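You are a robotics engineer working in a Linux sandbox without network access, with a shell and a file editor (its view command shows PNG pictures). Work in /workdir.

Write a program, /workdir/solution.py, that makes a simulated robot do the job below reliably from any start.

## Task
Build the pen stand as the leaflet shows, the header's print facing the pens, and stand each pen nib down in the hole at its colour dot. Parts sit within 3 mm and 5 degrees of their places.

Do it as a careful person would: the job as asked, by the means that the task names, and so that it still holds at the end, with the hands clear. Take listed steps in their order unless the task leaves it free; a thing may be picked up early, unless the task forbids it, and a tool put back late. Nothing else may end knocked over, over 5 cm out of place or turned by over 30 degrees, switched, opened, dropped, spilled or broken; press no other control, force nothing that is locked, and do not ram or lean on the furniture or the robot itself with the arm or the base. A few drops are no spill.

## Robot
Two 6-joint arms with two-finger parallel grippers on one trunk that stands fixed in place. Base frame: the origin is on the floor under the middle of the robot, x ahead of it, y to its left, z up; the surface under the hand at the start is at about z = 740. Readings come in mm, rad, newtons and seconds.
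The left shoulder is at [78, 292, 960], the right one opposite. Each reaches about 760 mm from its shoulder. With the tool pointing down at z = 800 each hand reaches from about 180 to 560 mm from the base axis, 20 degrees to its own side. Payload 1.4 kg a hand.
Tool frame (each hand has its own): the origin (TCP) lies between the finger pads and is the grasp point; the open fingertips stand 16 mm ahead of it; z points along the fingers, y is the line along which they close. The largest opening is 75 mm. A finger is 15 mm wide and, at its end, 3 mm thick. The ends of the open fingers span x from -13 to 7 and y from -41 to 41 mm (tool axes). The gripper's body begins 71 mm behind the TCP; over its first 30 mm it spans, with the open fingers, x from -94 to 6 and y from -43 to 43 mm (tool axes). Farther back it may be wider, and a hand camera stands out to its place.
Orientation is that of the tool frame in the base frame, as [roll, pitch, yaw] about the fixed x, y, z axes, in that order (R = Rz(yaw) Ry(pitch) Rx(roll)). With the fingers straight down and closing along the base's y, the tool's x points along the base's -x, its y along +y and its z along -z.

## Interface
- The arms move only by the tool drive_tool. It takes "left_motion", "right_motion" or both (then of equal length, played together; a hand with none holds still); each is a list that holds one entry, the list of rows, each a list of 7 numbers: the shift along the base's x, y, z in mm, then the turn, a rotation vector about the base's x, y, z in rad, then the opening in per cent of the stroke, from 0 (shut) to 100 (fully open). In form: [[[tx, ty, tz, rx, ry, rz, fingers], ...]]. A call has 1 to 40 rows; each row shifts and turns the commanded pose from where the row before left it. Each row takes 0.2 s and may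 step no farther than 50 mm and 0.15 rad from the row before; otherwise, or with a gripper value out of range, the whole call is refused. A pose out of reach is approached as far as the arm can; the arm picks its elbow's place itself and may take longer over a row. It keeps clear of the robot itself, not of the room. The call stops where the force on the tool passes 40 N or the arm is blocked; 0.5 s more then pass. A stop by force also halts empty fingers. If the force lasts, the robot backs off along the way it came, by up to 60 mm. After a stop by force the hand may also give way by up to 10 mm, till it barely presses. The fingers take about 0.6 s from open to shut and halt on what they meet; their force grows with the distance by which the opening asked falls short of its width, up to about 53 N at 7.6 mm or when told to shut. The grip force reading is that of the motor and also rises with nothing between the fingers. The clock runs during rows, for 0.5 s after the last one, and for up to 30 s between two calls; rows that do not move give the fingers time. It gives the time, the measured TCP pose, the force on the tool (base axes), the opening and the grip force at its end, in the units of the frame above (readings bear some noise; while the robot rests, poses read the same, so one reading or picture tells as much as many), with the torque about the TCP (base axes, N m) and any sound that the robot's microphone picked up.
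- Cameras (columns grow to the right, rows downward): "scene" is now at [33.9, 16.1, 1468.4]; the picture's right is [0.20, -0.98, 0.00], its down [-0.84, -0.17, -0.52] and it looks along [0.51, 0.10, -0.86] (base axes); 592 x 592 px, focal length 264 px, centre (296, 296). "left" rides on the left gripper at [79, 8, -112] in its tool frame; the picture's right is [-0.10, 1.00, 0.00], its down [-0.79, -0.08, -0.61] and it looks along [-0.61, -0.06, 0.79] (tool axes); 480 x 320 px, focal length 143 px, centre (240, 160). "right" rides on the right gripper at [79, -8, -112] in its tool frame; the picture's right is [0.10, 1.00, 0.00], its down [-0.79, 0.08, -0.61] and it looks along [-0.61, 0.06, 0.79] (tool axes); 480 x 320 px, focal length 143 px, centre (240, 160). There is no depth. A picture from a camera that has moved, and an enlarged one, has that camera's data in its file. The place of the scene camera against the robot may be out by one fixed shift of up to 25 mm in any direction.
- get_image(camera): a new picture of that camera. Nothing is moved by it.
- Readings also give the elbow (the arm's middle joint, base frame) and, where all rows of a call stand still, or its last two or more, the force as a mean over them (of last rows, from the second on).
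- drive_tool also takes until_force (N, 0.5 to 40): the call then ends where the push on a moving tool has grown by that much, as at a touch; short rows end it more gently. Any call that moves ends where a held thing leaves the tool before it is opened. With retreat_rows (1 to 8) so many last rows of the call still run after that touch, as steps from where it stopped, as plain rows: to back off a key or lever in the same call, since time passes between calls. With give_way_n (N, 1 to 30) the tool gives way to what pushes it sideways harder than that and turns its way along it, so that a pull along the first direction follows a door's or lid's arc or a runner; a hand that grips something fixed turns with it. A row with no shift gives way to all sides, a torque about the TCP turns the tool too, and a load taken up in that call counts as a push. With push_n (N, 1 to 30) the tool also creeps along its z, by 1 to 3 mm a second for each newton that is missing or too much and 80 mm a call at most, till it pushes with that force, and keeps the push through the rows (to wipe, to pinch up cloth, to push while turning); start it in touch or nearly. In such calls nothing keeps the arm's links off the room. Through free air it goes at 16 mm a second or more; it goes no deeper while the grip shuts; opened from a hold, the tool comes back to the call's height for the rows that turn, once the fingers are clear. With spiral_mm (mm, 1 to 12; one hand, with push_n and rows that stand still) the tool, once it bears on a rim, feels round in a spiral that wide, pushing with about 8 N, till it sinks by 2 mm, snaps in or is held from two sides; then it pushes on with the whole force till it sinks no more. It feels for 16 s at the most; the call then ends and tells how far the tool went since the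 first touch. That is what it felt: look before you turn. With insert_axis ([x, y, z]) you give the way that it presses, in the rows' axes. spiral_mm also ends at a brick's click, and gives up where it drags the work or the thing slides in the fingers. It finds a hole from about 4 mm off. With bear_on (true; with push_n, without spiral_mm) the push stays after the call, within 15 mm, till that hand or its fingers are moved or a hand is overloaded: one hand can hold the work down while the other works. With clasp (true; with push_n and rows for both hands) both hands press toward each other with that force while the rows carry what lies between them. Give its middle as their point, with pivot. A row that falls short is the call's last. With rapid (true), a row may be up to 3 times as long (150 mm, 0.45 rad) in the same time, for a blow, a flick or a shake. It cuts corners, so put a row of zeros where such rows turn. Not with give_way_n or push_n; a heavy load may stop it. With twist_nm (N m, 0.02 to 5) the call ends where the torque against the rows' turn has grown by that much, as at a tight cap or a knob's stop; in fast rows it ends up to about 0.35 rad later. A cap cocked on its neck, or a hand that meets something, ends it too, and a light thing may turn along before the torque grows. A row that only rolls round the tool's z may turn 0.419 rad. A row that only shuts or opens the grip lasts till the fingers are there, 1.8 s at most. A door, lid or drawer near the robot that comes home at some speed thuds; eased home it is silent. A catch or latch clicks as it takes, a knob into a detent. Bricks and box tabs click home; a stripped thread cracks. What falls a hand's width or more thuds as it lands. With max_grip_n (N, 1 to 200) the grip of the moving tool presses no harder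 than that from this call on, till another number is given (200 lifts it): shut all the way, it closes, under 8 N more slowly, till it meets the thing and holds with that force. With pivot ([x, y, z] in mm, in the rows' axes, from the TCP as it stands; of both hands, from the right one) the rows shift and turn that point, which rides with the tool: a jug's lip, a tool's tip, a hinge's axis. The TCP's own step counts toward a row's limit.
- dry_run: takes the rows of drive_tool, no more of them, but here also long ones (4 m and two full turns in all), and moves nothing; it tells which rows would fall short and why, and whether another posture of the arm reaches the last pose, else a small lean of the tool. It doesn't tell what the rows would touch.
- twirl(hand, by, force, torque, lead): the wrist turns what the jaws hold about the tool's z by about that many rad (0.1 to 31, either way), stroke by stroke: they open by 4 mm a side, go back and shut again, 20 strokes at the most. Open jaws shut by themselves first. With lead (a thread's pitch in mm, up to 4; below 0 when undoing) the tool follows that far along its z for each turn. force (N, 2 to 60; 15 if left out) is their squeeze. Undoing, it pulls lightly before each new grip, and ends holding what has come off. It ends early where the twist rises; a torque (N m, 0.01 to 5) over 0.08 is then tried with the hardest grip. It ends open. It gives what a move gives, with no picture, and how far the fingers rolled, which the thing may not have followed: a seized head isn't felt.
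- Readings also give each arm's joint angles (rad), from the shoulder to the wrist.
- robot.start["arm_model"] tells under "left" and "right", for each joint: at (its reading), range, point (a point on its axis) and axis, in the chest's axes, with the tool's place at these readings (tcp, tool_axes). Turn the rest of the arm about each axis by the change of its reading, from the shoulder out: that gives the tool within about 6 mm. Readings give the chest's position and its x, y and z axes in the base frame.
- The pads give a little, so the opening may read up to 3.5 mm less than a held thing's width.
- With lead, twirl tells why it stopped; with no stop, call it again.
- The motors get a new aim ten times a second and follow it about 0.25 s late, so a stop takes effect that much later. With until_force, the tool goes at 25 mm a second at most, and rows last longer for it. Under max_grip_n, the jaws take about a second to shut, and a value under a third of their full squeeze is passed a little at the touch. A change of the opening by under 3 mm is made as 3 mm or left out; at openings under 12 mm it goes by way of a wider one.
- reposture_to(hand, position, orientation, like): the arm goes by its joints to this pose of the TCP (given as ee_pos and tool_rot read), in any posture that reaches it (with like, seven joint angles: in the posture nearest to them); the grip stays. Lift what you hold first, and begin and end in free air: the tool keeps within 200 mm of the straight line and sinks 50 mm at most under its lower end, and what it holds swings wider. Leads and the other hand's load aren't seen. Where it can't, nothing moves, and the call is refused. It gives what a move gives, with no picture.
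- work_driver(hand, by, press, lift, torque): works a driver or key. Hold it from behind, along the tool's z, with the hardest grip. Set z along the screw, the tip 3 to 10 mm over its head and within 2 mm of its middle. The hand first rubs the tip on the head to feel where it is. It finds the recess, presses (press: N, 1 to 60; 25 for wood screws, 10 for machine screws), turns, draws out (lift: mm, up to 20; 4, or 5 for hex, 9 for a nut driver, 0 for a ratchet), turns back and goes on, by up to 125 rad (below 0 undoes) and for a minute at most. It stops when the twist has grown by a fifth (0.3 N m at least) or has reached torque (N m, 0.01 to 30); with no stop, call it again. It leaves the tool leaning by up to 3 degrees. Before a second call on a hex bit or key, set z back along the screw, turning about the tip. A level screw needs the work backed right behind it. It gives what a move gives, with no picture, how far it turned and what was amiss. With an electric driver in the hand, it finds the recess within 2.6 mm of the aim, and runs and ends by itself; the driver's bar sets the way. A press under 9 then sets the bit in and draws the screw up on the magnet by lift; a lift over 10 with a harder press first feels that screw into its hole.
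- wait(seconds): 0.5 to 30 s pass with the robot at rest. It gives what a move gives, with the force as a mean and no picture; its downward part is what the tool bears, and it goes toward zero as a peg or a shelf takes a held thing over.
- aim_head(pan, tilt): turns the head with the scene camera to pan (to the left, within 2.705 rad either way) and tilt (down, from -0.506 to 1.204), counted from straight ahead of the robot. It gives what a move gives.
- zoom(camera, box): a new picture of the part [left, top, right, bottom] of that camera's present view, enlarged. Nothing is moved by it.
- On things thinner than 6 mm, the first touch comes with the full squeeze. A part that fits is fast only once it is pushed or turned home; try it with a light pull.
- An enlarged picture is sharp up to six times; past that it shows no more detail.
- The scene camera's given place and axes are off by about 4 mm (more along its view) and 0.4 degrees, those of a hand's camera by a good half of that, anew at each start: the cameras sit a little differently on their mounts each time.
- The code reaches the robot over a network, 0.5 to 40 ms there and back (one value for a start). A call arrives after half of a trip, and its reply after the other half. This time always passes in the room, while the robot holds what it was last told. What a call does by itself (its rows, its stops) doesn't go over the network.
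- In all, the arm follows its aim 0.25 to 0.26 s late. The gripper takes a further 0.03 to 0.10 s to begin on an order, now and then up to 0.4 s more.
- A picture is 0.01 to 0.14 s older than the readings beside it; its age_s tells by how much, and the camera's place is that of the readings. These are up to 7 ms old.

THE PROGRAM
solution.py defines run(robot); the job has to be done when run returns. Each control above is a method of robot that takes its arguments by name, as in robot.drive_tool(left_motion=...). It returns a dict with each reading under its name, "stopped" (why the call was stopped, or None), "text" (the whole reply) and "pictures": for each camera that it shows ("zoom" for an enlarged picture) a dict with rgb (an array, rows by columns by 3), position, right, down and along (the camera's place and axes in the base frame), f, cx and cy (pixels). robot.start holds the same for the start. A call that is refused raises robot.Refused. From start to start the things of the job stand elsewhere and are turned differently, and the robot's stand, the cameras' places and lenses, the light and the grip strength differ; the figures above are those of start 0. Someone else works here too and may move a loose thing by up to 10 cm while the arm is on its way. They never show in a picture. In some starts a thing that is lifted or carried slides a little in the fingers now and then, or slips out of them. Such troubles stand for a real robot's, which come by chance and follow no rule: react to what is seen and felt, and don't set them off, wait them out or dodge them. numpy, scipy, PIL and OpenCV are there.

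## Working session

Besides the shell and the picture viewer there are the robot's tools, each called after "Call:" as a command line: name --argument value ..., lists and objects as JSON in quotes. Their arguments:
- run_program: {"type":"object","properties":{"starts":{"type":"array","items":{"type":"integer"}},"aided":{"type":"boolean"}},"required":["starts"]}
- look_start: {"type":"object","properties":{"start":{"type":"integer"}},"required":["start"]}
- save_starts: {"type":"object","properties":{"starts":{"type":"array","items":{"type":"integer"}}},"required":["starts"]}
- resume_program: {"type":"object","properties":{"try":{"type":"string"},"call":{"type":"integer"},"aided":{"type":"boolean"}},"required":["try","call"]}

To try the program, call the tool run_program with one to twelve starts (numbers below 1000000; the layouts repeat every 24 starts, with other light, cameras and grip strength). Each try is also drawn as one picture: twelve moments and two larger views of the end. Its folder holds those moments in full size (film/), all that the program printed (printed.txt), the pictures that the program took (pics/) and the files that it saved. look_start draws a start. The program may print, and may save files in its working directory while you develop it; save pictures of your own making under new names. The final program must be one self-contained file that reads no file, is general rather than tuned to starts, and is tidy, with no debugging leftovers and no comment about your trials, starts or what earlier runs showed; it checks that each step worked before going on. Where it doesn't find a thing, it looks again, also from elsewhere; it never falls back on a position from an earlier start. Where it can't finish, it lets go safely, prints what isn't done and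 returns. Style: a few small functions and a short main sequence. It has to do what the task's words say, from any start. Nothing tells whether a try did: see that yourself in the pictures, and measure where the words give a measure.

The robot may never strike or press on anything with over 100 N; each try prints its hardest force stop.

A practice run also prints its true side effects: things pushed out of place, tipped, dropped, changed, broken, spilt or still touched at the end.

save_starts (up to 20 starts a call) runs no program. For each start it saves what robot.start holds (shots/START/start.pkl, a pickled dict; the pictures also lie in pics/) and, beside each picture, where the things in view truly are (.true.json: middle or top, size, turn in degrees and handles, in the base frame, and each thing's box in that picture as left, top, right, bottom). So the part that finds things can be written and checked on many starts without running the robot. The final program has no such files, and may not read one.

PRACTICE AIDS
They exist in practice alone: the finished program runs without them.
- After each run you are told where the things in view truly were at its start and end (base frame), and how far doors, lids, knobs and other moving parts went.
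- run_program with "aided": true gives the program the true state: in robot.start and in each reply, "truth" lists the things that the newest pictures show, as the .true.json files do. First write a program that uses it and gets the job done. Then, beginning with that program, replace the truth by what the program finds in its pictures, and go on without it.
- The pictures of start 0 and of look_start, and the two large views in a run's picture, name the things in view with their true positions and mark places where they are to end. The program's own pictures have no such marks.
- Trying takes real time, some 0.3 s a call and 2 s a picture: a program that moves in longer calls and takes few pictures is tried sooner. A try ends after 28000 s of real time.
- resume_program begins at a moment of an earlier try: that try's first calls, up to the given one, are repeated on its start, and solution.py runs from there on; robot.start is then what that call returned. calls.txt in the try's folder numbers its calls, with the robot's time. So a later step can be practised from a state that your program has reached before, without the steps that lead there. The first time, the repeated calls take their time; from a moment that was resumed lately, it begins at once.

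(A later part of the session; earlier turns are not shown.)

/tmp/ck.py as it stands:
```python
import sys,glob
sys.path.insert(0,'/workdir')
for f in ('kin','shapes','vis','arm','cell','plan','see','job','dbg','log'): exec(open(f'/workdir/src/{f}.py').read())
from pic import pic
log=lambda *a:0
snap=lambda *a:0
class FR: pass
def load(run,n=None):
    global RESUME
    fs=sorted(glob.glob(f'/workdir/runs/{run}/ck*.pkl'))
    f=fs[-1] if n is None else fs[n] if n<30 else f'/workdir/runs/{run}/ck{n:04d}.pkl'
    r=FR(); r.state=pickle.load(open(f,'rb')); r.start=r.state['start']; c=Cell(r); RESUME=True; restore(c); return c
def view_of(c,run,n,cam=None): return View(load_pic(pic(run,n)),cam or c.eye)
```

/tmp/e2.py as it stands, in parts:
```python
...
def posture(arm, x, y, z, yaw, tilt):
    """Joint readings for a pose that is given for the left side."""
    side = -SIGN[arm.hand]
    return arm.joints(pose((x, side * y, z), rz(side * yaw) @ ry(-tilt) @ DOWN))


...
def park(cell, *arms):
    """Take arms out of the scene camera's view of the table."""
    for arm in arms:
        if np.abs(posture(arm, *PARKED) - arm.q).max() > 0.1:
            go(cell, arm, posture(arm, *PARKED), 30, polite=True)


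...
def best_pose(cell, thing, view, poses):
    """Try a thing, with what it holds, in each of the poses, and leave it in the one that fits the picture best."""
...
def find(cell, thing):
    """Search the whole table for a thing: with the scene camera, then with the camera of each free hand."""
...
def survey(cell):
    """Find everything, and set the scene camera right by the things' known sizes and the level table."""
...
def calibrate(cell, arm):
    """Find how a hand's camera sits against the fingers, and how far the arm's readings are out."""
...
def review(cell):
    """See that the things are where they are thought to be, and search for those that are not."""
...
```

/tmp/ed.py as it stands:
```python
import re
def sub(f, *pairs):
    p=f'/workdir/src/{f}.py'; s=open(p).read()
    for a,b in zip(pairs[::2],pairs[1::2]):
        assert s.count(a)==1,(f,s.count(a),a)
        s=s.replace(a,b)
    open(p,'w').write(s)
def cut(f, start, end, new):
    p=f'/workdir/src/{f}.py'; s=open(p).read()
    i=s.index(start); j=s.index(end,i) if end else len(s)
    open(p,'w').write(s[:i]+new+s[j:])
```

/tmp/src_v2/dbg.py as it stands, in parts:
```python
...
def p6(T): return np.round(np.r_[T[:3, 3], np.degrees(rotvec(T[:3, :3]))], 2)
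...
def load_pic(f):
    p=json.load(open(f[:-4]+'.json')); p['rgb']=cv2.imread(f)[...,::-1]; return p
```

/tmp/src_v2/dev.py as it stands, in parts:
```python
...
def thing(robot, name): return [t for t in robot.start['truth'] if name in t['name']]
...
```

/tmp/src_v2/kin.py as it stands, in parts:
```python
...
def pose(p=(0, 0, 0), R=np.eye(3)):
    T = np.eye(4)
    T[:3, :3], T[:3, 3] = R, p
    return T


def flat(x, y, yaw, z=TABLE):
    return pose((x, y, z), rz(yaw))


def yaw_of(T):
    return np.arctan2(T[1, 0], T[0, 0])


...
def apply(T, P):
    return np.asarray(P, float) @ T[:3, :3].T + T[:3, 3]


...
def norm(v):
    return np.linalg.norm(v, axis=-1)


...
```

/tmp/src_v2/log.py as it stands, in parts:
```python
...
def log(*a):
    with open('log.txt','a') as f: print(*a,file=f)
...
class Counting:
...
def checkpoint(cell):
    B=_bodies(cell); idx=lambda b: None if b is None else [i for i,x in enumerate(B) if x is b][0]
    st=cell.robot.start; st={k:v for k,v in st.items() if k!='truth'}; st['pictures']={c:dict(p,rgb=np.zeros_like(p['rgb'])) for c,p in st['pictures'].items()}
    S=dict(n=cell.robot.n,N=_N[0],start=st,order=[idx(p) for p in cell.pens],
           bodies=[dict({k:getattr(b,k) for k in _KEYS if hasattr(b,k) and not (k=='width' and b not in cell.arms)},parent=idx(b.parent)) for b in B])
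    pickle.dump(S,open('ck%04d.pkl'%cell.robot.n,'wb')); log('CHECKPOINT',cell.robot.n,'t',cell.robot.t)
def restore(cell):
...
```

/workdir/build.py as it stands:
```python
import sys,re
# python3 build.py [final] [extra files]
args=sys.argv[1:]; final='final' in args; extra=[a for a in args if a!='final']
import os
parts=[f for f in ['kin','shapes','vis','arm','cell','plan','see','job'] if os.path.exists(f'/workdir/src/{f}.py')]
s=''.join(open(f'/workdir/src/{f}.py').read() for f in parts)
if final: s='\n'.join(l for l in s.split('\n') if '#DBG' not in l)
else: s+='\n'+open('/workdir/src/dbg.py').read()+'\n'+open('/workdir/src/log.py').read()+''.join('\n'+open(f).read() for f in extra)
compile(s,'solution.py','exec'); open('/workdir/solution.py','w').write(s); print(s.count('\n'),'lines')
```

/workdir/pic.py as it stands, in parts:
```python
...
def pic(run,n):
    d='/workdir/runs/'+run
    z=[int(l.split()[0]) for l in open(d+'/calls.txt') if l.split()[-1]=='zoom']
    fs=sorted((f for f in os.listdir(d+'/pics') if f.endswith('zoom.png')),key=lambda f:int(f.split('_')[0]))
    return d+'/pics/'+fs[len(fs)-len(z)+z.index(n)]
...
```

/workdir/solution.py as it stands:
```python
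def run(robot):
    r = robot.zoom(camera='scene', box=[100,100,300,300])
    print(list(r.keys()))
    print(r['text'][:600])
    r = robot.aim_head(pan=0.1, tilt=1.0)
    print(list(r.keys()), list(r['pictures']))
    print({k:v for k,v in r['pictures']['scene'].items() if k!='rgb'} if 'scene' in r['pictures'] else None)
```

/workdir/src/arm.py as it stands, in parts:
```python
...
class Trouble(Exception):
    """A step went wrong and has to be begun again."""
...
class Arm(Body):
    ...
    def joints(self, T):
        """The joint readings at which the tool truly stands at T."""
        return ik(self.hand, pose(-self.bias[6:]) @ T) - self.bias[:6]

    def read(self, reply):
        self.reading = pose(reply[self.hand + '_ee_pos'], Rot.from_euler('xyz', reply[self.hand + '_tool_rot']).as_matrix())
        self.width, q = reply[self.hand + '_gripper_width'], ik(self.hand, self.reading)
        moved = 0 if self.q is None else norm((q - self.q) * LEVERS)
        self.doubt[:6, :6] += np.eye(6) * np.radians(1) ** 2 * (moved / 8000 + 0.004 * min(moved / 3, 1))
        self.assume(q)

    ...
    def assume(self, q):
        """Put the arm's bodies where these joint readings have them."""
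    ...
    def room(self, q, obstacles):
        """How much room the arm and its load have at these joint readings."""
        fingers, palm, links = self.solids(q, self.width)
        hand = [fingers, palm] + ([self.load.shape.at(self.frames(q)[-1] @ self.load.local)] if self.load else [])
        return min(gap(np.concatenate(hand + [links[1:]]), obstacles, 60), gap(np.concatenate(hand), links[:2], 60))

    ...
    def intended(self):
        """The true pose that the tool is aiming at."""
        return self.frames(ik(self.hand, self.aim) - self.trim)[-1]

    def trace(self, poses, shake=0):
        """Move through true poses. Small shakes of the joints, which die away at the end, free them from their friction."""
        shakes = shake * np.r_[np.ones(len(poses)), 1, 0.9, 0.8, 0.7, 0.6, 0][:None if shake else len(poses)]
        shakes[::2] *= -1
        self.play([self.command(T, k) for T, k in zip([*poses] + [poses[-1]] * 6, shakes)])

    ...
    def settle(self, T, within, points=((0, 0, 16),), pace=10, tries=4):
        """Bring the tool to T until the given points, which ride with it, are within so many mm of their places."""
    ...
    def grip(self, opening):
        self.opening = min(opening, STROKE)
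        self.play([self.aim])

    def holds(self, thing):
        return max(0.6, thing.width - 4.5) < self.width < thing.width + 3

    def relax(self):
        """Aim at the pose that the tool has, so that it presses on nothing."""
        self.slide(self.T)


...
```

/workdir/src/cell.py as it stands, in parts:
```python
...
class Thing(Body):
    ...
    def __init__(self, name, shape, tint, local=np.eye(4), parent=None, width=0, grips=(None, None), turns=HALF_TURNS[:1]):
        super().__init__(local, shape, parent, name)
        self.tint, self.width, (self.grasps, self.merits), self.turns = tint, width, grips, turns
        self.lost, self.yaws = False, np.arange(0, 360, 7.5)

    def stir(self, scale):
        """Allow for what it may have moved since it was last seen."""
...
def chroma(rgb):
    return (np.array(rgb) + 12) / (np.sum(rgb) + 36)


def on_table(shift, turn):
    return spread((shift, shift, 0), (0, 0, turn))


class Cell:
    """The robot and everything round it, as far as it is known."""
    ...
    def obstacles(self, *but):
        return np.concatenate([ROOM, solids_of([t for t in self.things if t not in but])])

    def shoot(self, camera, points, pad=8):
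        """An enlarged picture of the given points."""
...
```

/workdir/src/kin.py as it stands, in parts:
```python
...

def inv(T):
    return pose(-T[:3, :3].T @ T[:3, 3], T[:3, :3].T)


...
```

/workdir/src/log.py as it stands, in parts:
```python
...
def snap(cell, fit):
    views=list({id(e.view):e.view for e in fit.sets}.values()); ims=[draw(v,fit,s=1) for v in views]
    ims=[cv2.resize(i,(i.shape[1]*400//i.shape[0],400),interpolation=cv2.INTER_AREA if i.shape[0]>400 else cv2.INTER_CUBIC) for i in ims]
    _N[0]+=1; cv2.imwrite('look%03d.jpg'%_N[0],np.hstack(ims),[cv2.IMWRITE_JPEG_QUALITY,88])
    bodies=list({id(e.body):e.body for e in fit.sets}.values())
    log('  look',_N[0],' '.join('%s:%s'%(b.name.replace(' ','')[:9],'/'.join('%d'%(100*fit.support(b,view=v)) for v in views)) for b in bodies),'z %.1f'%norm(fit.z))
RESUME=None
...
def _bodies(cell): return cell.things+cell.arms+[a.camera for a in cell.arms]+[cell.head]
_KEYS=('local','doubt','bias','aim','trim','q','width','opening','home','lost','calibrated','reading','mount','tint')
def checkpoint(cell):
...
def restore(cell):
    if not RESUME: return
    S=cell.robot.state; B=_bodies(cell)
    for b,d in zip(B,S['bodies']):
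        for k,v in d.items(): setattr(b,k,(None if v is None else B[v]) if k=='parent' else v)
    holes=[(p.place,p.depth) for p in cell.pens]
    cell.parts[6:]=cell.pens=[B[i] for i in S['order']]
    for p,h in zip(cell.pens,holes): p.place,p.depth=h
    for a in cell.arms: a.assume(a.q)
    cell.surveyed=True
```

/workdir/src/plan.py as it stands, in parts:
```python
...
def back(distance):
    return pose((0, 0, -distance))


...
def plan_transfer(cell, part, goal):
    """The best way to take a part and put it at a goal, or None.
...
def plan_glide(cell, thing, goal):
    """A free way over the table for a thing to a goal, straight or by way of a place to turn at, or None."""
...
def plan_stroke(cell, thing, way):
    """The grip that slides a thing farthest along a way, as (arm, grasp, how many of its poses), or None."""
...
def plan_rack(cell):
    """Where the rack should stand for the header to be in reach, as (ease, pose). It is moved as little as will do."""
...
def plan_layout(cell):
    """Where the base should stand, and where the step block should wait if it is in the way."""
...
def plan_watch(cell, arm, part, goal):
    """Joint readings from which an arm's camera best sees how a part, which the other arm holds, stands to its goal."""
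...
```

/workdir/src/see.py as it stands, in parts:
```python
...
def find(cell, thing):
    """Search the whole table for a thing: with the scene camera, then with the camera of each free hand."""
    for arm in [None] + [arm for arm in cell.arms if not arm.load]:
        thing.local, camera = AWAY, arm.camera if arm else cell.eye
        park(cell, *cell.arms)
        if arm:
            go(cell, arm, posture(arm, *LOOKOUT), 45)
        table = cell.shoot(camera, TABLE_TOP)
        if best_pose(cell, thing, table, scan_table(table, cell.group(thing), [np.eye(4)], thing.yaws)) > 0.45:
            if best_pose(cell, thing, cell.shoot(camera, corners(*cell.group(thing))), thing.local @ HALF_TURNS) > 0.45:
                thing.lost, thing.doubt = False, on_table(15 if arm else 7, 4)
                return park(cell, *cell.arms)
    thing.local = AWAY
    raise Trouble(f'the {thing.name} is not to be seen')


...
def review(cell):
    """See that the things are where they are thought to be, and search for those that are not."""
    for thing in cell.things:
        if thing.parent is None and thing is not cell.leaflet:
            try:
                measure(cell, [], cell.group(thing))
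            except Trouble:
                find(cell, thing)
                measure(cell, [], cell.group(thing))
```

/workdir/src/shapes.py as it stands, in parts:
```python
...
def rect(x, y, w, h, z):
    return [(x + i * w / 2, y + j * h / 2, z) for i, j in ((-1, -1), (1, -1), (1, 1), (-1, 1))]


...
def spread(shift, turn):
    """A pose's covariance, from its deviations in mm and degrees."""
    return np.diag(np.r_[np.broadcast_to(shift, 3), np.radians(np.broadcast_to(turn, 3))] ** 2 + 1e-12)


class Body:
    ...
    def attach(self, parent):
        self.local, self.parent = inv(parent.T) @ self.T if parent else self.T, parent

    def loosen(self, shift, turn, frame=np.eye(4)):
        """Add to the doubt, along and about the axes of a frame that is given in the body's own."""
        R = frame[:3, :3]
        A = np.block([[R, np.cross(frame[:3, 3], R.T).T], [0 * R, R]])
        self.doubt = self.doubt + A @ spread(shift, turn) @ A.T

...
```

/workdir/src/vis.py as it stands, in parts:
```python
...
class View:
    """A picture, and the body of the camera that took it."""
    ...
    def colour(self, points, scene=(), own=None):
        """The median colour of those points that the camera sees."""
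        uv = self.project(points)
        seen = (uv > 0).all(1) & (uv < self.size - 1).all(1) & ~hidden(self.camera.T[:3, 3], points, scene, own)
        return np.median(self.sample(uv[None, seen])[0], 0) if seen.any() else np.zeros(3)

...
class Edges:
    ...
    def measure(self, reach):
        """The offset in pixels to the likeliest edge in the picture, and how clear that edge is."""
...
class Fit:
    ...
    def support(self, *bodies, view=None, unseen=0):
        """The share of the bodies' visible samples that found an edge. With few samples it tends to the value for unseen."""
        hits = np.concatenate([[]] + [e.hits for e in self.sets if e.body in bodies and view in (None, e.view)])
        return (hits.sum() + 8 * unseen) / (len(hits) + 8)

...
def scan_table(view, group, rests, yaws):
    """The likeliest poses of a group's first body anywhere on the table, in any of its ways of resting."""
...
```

```bash
cd /workdir && cat > src/job.py <<'E'


# ---------------------------------------------------------------- gripping and placing

def offset(A, B, points):
    """How far the points lie apart in two poses: sideways, and higher in the first."""
    d = apply(A, points) - apply(B, points)
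    return norm(d[:, :2]).max(), d[:, 2].max()


def lower(arm, T):
    """Lower the tool to T; where it meets a rim it lifts and tries again a little to the side. Tells whether it got there."""
    for shift in ((0, 0, 0), (0, 1.5, 0), (0, -1.5, 0), (1.5, 0, 0), (-1.5, 0, 0)):
        if any(shift):
            above = up(arm.T[2, 3] - T[2, 3] + 4) @ T
            arm.trace([above, above @ pose(shift), above @ pose(shift)], SHAKE)
        arm.slide(T @ pose(shift), 3, SHAKE)
        log('    lower', shift, p6(inv(T) @ arm.T), round(arm.T[2, 3] - T[2, 3], 1))  #DBG
        if arm.T[2, 3] - T[2, 3] < 3.2:
            return True
    return False


def surround(cell, arm, thing, grasp, opening):
    """Bring the open fingers round a thing, looking on the way."""
    group = [thing] + [t for t in cell.group(thing.parent or thing) if t is not thing]
    arm.grip(opening)
    go(cell, arm, arm.joints(thing.T @ grasp @ back(BACK)))
    measure(cell, [arm], group)
    arm.settle(thing.T @ grasp @ back(14), 2)
    measure(cell, [arm], group, around=apply(thing.T @ grasp, box(*[(-60, 60)] * 3).corners))
    if thing in cell.parts:
        arm.settle(thing.T @ grasp, 1.3, tries=3)
    else:
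        arm.settle(thing.T @ grasp @ back(7), 0.8)
        if not lower(arm, up(-1.5) @ thing.T @ grasp):
            raise Trouble(f'the fingers do not get round the rim of the {thing.name}')
    log('   at grasp', p6(inv(thing.T @ grasp) @ arm.T))  #DBG


def take_hold(cell, arm, thing, grasp, opening):
    surround(cell, arm, thing, grasp, opening)
    arm.grip(0)
    log('   width', thing.name, arm.width)  #DBG
    if not arm.holds(thing):
        arm.grip(opening)
        raise Trouble(f'the fingers missed the {thing.name}')


def let_go(arm, opening):
    """Open a little, so that what was held comes to rest between the fingers; then open wide and draw back."""
    arm.relax()
    arm.load = None
    for width in (arm.width + 4.5, opening) if not arm.opening else (opening,):
        arm.grip(width)
    arm.slide(arm.T @ back(BACK), 7, SHAKE)


def pick(cell, part, goal):
    """Take a part out of its holder, with a grip that also suits its goal. Gives the arm that holds it."""
    plan = plan_transfer(cell, part, goal)
    if not plan:
        raise Trouble(f'no hand can take the {part.name} to its place')
    arm = plan.arm
    log('PICK', part.name, arm.hand, round(plan.ease, 2), p6(plan.before), plan.openings)  #DBG
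    if not arm.load:
        part.merits = part.merits - 0.1 * (np.arange(len(part.merits)) == plan.number)
        take_hold(cell, arm, part, plan.before, plan.openings[0])
        part.origin = part.T @ plan.before @ inv(plan.after)
        part.parent, part.local, part.doubt, arm.load = arm, inv(plan.after), spread(0, 0), part
        part.loosen((2, 0.7, 2), (0.8, 1.5, 0.8), plan.after)
        arm.settle(up(part.lift) @ arm.T, 4, pace=5, tries=2)
    arm.plan = plan
    measure(cell, [arm], [part])
    log('   in hand', p6(part.local @ arm.plan.after), arm.width)  #DBG
    return arm


def put_down(cell, arm, goal):
    """Set the held part down outside the stand."""
    part = arm.load
    go(cell, arm, arm.joints(up(part.lift) @ goal @ inv(part.local)))
    with contextlib.suppress(Trouble):
        measure(cell, [arm], [part])
    arm.settle(up(part.lift - 6) @ goal @ inv(part.local), 1)
    lower(arm, up(-1.5) @ goal @ inv(part.local))
    part.parent, part.local, part.doubt = None, goal, on_table(3, 2)
    let_go(arm, part.width + 10)


def watch(cell, arm, part, goal):
    """Put the idle hand's camera where it sees a part go in."""
    for q in plan_watch(cell, arm, part, goal):
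        with contextlib.suppress(Trouble):
            return q is arm.q or go(cell, arm, q, polite=True)


def seat(cell, arm, part):
    """Bring a held part over its slots by sight and lower it into them."""
    def tool(height):
        return up(height) @ cell.base.T @ part.place @ inv(part.local)

    def check(height):
        measure(cell, cell.arms, cell.group(cell.base), [part])
        log('   part off', height, p6(inv(up(height) @ cell.base.T @ part.place) @ part.T), 'in hand', p6(part.local @ arm.plan.after))  #DBG
        return offset(part.T, up(height) @ cell.base.T @ part.place, part.guides)

    hover = part.depth + 4
    for height in (part.approach[2, 3], hover, hover):
        part.stir(3)
        check(height)
        for n in range(4):
            arm.settle(tool(hover + 3 * (n == 0)), 1.2 if n == 0 else 0.6, apply(part.local, part.guides), pace=5, tries=3)
            if check(hover)[0] < (0.5 if n == 0 else 0.9):
                break
        if all(lower(arm, tool(h)) for h in np.linspace(part.depth - 7, part.fall, 1 + part.depth // 30)):
            arm.slide(tool(part.fall - 2), 3, SHAKE)
            aside, above = check(0)
            if aside < 2.7 and above < part.fall + 2.5:
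                return
        arm.slide(tool(hover + 3), 4, SHAKE)
    raise Trouble(f'the {part.name} does not go in')


# ---------------------------------------------------------------- the steps of the job

def slide(cell, thing, goal):
    """Pinch a thing's rim and slide it over the table, stroke by stroke."""
    marks, opening = rect(0, 0, 150, 150, 0), thing.width + (WIDE if thing is cell.base else 5)
    for _ in range(5):
        if offset(thing.T, goal, marks)[0] < 6:
            return
        way = plan_glide(cell, thing, goal)
        stroke = way is not None and plan_stroke(cell, thing, way)
        if not stroke:
            break
        arm, grasp, n = stroke
        log('STROKE', thing.name, arm.hand, p6(grasp), n, len(way), p6(way[n - 1]))  #DBG
        take_hold(cell, arm, thing, grasp, opening)
        arm.trace(way[:n] @ grasp, SHAKE)
        for attempt in range(3):
            thing.local, thing.doubt = level(arm.T @ inv(grasp)), on_table(4, 3) + spread(0.5, 0.3)
            measure(cell, [arm], cell.group(thing))
            log('   slid', p6(inv(way[n - 1]) @ thing.T))  #DBG
            if attempt == 2 or n < len(way) or offset(thing.T, goal, marks)[0] < 3:
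                break
            arm.slide(level(goal) @ inv(level(thing.T)) @ arm.intended(), 4, SHAKE)
        let_go(arm, opening)
        thing.local, thing.doubt = level(thing.T), on_table(2, 1)
        measure(cell, [arm], cell.group(thing))
    raise Trouble(f'the {thing.name} cannot be slid to where it is needed')


def arrange(cell):
    """Slide the base to where the arms can do all that is left, having moved the step block if it is in the way."""
    spot, wait = plan_layout(cell)
    if wait is not None:
        put_down(cell, pick(cell, cell.block, wait), wait)
        measure(cell, [], [cell.block])
    slide(cell, cell.base, spot)


def insert(cell, part):
    """Put a part into the stand, and see that it sits there."""
    if part is cell.header and part.parent is cell.rack:
        slide(cell, cell.rack, plan_rack(cell)[1])
    arm = pick(cell, part, cell.base.T @ part.place)
    go(cell, arm, arm.joints(cell.base.T @ part.place @ part.approach @ inv(part.local)))
    watch(cell, arm.other, part, cell.base.T @ part.place)
    seat(cell, arm, part)
    part.parent, part.local, part.doubt = cell.base, part.place, spread((0.7, 0.7, 1.5), np.multiply(part.wobble, 5) + 0.3)
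    let_go(arm, arm.plan.openings[1])
    measure(cell, cell.arms, [part] + [t for t in cell.group(cell.base) if t is not part])
    log('SEATED', part.name, p6(inv(part.place) @ part.local))  #DBG
    if max(offset(part.local, part.place, part.guides)) > 4:
        part.attach(None)
        part.lift = part.depth + 12
        raise Trouble(f'the {part.name} is not home')


def straighten(cell):
    """The header has play in its slot. If it leans, nudge it upright between the fingers without gripping it."""
    header = cell.header
    for _ in range(2):
        leans = header.parent is cell.base and offset(header.local, header.place, [(0, 0, 120)])[0] > 2.6
        plan = leans and plan_transfer(cell, header, cell.base.T @ header.place)
        if not plan:
            return
        log('STRAIGHTEN', plan.arm.hand, p6(inv(header.place) @ header.local), p6(plan.before), plan.openings)  #DBG
        surround(cell, plan.arm, header, plan.before, plan.openings[0])
        plan.arm.grip(header.width + 4)
        plan.arm.settle(cell.base.T @ header.place @ plan.before, 1, pace=3)
        let_go(plan.arm, plan.openings[1])
        header.local = header.place
        header.stir(5)
        measure(cell, [plan.arm], cell.group(cell.base))
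        log('   now', p6(inv(header.place) @ header.local))  #DBG


def match_pens(cell):
    """Give each pen the hole whose dot has its colour, and put the pens in the leaflet's order: the back row first."""
    park(cell, *cell.arms)
    for holder in (cell.base, cell.tray):
        measure(cell, [], cell.group(holder))
    spots = [(cell.header, (x, -1.5, 126.5), 4) for x in BACK_HOLES] + [(cell.base, (x, -70, 11), 3) for x in FRONT_HOLES]
    spots = [apply(thing.T, np.add(p, [r * np.array([np.cos(a), 0, np.sin(a)]) for a in range(12)])) for thing, p, r in spots]
    caps = [apply(pen.T, [(0, 0, z) for z in range(124, 143, 2)]) for pen in cell.pens]
    dots, tints = ([view.colour(points) for view in [cell.shoot(cell.eye, np.vstack(sets))] for points in sets] for sets in (spots, caps))
    log('dots', np.round(dots).tolist(), 'caps', np.round(tints).tolist())  #DBG
    cost = norm(np.array([chroma(c) for c in dots])[:, None] - [chroma(c) for c in tints])
    order, holes = linear_sum_assignment(cost)[1], [pen.place for pen in cell.pens]
    log('order', order, cost.round(2).tolist())  #DBG
    cell.parts[6:] = cell.pens = [cell.pens[k] for k in order]
    for pen, k, hole in zip(cell.pens, order, holes):
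        pen.tint, pen.place = tints[k], hole


def withdraw(cell, arm):
    """Bring a hand out from among the things, with its load if it still has one."""
    arm.relax()
    if arm.load and not arm.holds(arm.load):
        arm.load.parent, arm.load.local, arm.load = None, AWAY, None
    if not arm.load and arm.opening < 12:
        arm.grip(arm.width + 8)
    if arm.room(arm.q, cell.obstacles(arm.load)) < 8:
        with contextlib.suppress(Trouble):
            arm.slide(up(arm.load.depth + 10) @ arm.T if arm.load else arm.T @ back(30), 6, SHAKE)


def take_stock(cell):
    """Clear the view, and learn where everything is."""
    if cell.surveyed:
        for arm in cell.arms:
            withdraw(cell, arm)
        park(cell, *cell.arms)
        review(cell)
    else:
        survey(cell)
    for arm in cell.arms:
        if not arm.calibrated:
            calibrate(cell, arm)


def missing(cell):
    return [part for part in cell.parts if part.parent is not cell.base]


def build(cell):
    """Do what is left of the job, in the leaflet's order."""
    take_stock(cell)
    if cell.block in missing(cell):
        arrange(cell)
    while todo := missing(cell):
        checkpoint(cell)  #DBG
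        straighten(cell)
        if todo[0].tint is None:
            match_pens(cell)
        else:
            insert(cell, todo[0])
    checkpoint(cell)  #DBG
    straighten(cell)
    park(cell, *cell.arms)
    review(cell)
    log('END', *(f'\n   {p.name} {p6(inv(p.place) @ p.local)}' for p in cell.parts))  #DBG


def give_up(cell):
    """Put back what a hand still holds, and take the hands away."""
    for arm in cell.arms:
        with contextlib.suppress(Trouble, cell.robot.Refused):
            withdraw(cell, arm)
            if arm.load:
                put_down(cell, arm, arm.load.origin)
            park(cell, arm)
    print('Not done:', ', '.join(part.name for part in missing(cell)) or 'the last check')


def run(robot):
    robot = Counting(robot)  #DBG
    cell = Cell(robot)
    restore(cell)  #DBG
    for _ in range(6):
        try:
            build(cell)
            if not missing(cell):
                return print('The pen stand is built and filled.')
        except (Trouble, robot.Refused) as trouble:
            print(f'Taking stock, as {trouble}.')
            log('TROUBLE', trouble, 'call', robot.n)  #DBG
    give_up(cell)
E
cat > /tmp/e3.py <<'E'
exec(open('/tmp/ed.py').read())
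sub('kin','''def inv(T):''','''def level(T):
    """The nearest pose that lies flat on the table."""
    return flat(*T[:2, 3], yaw_of(T))


def inv(T):''')
sub('cell',"self.lost, self.yaws = False, np.arange(0, 360, 7.5)","self.yaws = np.arange(0, 360, 7.5)")
sub('see',"thing.lost, thing.doubt = False, on_table(15 if arm else 7, 4)","thing.doubt = on_table(15 if arm else 7, 4)",
'''            try:
                measure(cell, [], cell.group(thing))
            except Trouble:
                find(cell, thing)
                measure(cell, [], cell.group(thing))
''','''            try:
                fit = measure(cell, [], cell.group(thing))
            except Trouble:
                find(cell, thing)
                fit = measure(cell, [], cell.group(thing))
            for part in cell.group(thing)[1:]:
                log('   review', part.name, round(fit.support(part, unseen=0.8), 2))  #DBG
                if fit.support(part, unseen=0.8) < 0.25:
                    part.parent, part.local = None, AWAY
''')
sub('log',"'%s:%s'%(b.name.replace(' ','')[:9],'/'.join('%d'%(100*fit.support(b,view=v)) for v in views)) for b in bodies),'z %.1f'%norm(fit.z))",
"'%s:%s'%(b.name.replace(' ','')[:6],'/'.join('%d'%(100*fit.support(b,view=v,unseen=.8)) for v in views)) for b in bodies),'all','/'.join('%d'%(100*fit.support(*bodies,view=v,unseen=.8)) for v in views),'z %.1f'%norm(fit.z))",
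"'home','lost','calibrated','reading','mount','tint')","'home','calibrated','reading','mount','tint','lift','origin')",
"holes=[(p.place,p.depth) for p in cell.pens]","holes=[p.place for p in cell.pens]","p.place,p.depth=h","p.place=h")
E
python3 /tmp/e3.py && python3 build.py && python3 -m pyflakes solution.py 2>&1 | head
```

```text
1647 lines
python3.13: No module named pyflakes
```

```bash
cd /workdir && cat > /tmp/e4.py <<'E'
exec(open('/tmp/ed.py').read())
sub('job','''    for width in (arm.width + 4.5, opening) if not arm.opening else (opening,):
        arm.grip(width)
''','''    if opening > arm.width + 8:
        arm.grip(arm.width + 4.5)
    arm.grip(opening)
''','''def straighten(cell):
    """The header has play in its slot. If it leans, nudge it upright between the fingers without gripping it."""
    header = cell.header
    for _ in range(2):
        leans = header.parent is cell.base and offset(header.local, header.place, [(0, 0, 120)])[0] > 2.6
        plan = leans and plan_transfer(cell, header, cell.base.T @ header.place)
''','''def leans(cell):
    """Whether the header, which has play in its slot, has tipped out of the upright."""
    return cell.header.parent is cell.base and offset(cell.header.local, cell.header.place, [(0, 0, 120)])[0] > 2.6


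def straighten(cell):
    """Nudge a leaning header upright between the fingers, without gripping it."""
    header = cell.header
    for _ in range(2):
        plan = leans(cell) and plan_transfer(cell, header, cell.base.T @ header.place)
''','''            if not missing(cell):
''','''            if not missing(cell) and not leans(cell):
''')
E
python3 /tmp/e4.py; python3 build.py; cat > /tmp/t2.py <<'E'
exec(open('/tmp/ck.py').read())
import io
def log(*a): print(*a)
for s in range(24,36):
    r=FR(); r.start=pickle.load(open(f'/workdir/shots/{s%24}/start.pkl','rb'))
    p=load_pic(pic(f'017_start{s}',3)) if True else None
    r.start['pictures']['scene']=dict(r.start['pictures']['scene'],**{k:p[k] for k in ('position','right','down','along')})
    c=Cell(r)
    for a in c.arms: a.assume(posture(a,*PARKED))
    v=View(p,c.eye); t=time.time()
    best_pose(c,c.leaflet,v,scan_table(v,[c.leaflet],[np.eye(4)],c.leaflet.yaws)); print(s,round(time.time()-t,1))
E
python3 /tmp/t2.py; grep -h "find leaflet" runs/017*/log.txt | awk 'NR%2==0'
```

```text
1652 lines
find leaflet scene [0.83 0.83 0.75 0.74] [598.54 174.15 740.    -0.    -0.   -95.11]
24 1.7
find leaflet scene [0.88 0.75 0.73 0.73] [610.2   -9.5  740.     0.     0.   -82.47]
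25 1.6
find leaflet scene [0.81 0.74 0.66 0.56] [566.56  59.28 740.    -0.    -0.   -73.73]
26 1.6
find leaflet scene [0.88 0.72 0.71 0.53] [ 646.82  102.53  740.     -0.     -0.   -100.72]
27 1.5
find leaflet scene [0.86 0.83 0.82 0.79] [601.69 -56.55 740.     0.     0.   -86.  ]
28 1.5
find leaflet scene [0.86 0.74 0.74 0.65] [ 588.73 -201.39  740.      0.      0.    -87.9 ]
29 1.5
find leaflet scene [0.91 0.88 0.84 0.84] [532.49  36.69 740.    -0.     0.   -97.76]
30 1.5
find leaflet scene [0.73 0.73 0.73 0.43] [595.05 -58.94 740.    -0.    -0.   -91.62]
31 1.6
find leaflet scene [0.86 0.75 0.75 0.74] [ 633.27   66.68  740.     -0.     -0.   -103.83]
32 1.5
find leaflet scene [0.81 0.74 0.74 0.72] [635.71  25.   740.     0.     0.   -78.49]
33 1.5
find leaflet scene [0.89 0.86 0.78 0.74] [539.55 -92.45 740.     0.     0.   -81.65]
34 1.5
find leaflet scene [0.73 0.73 0.73 0.66] [565.88 171.83 740.     0.     0.   -84.4 ]
35 1.5
find leaflet [0.8  0.52] [600.76 166.38 740.    -0.     0.   -95.36]
find leaflet [0.8  0.36] [606.68   5.97 740.    -0.     0.   -82.98]
find leaflet [0.73 0.1 ] [589.44  36.88 740.     0.     0.   -71.47]
find leaflet [0.83 0.57] [ 645.65   97.92  740.     -0.     -0.   -100.28]
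find leaflet [0.7 0.4] [602.6  -49.19 740.     0.     0.   -86.73]
find leaflet [0.85 0.3 ] [ 592.04 -194.38  740.      0.      0.    -88.56]
find leaflet [0.91 0.1 ] [531.39  38.05 740.    -0.     0.   -97.93]
find leaflet [0.72 0.22] [593.66 -50.43 740.    -0.    -0.   -92.33]
find leaflet [0.86 0.47] [ 633.71   59.73  740.     -0.     -0.   -103.13]
find leaflet [0.81 0.37] [632.38  38.91 740.     0.     0.   -78.9 ]
find leaflet [0.83 0.04] [539.12 -78.92 740.     0.     0.   -81.89]
find leaflet [0.38 0.04] [ 408.29 -420.44  740.      0.     -0.    179.98]
find leaflet [0.39 0.04] [ 406.2  -417.2   740.      0.     -0.   -179.97]
find leaflet [0.38 0.02] [ 408.32 -417.85  740.      0.     -0.   -179.94]
find leaflet [0.38 0.04] [ 408.24 -417.95  740.      0.     -0.   -179.94]
```

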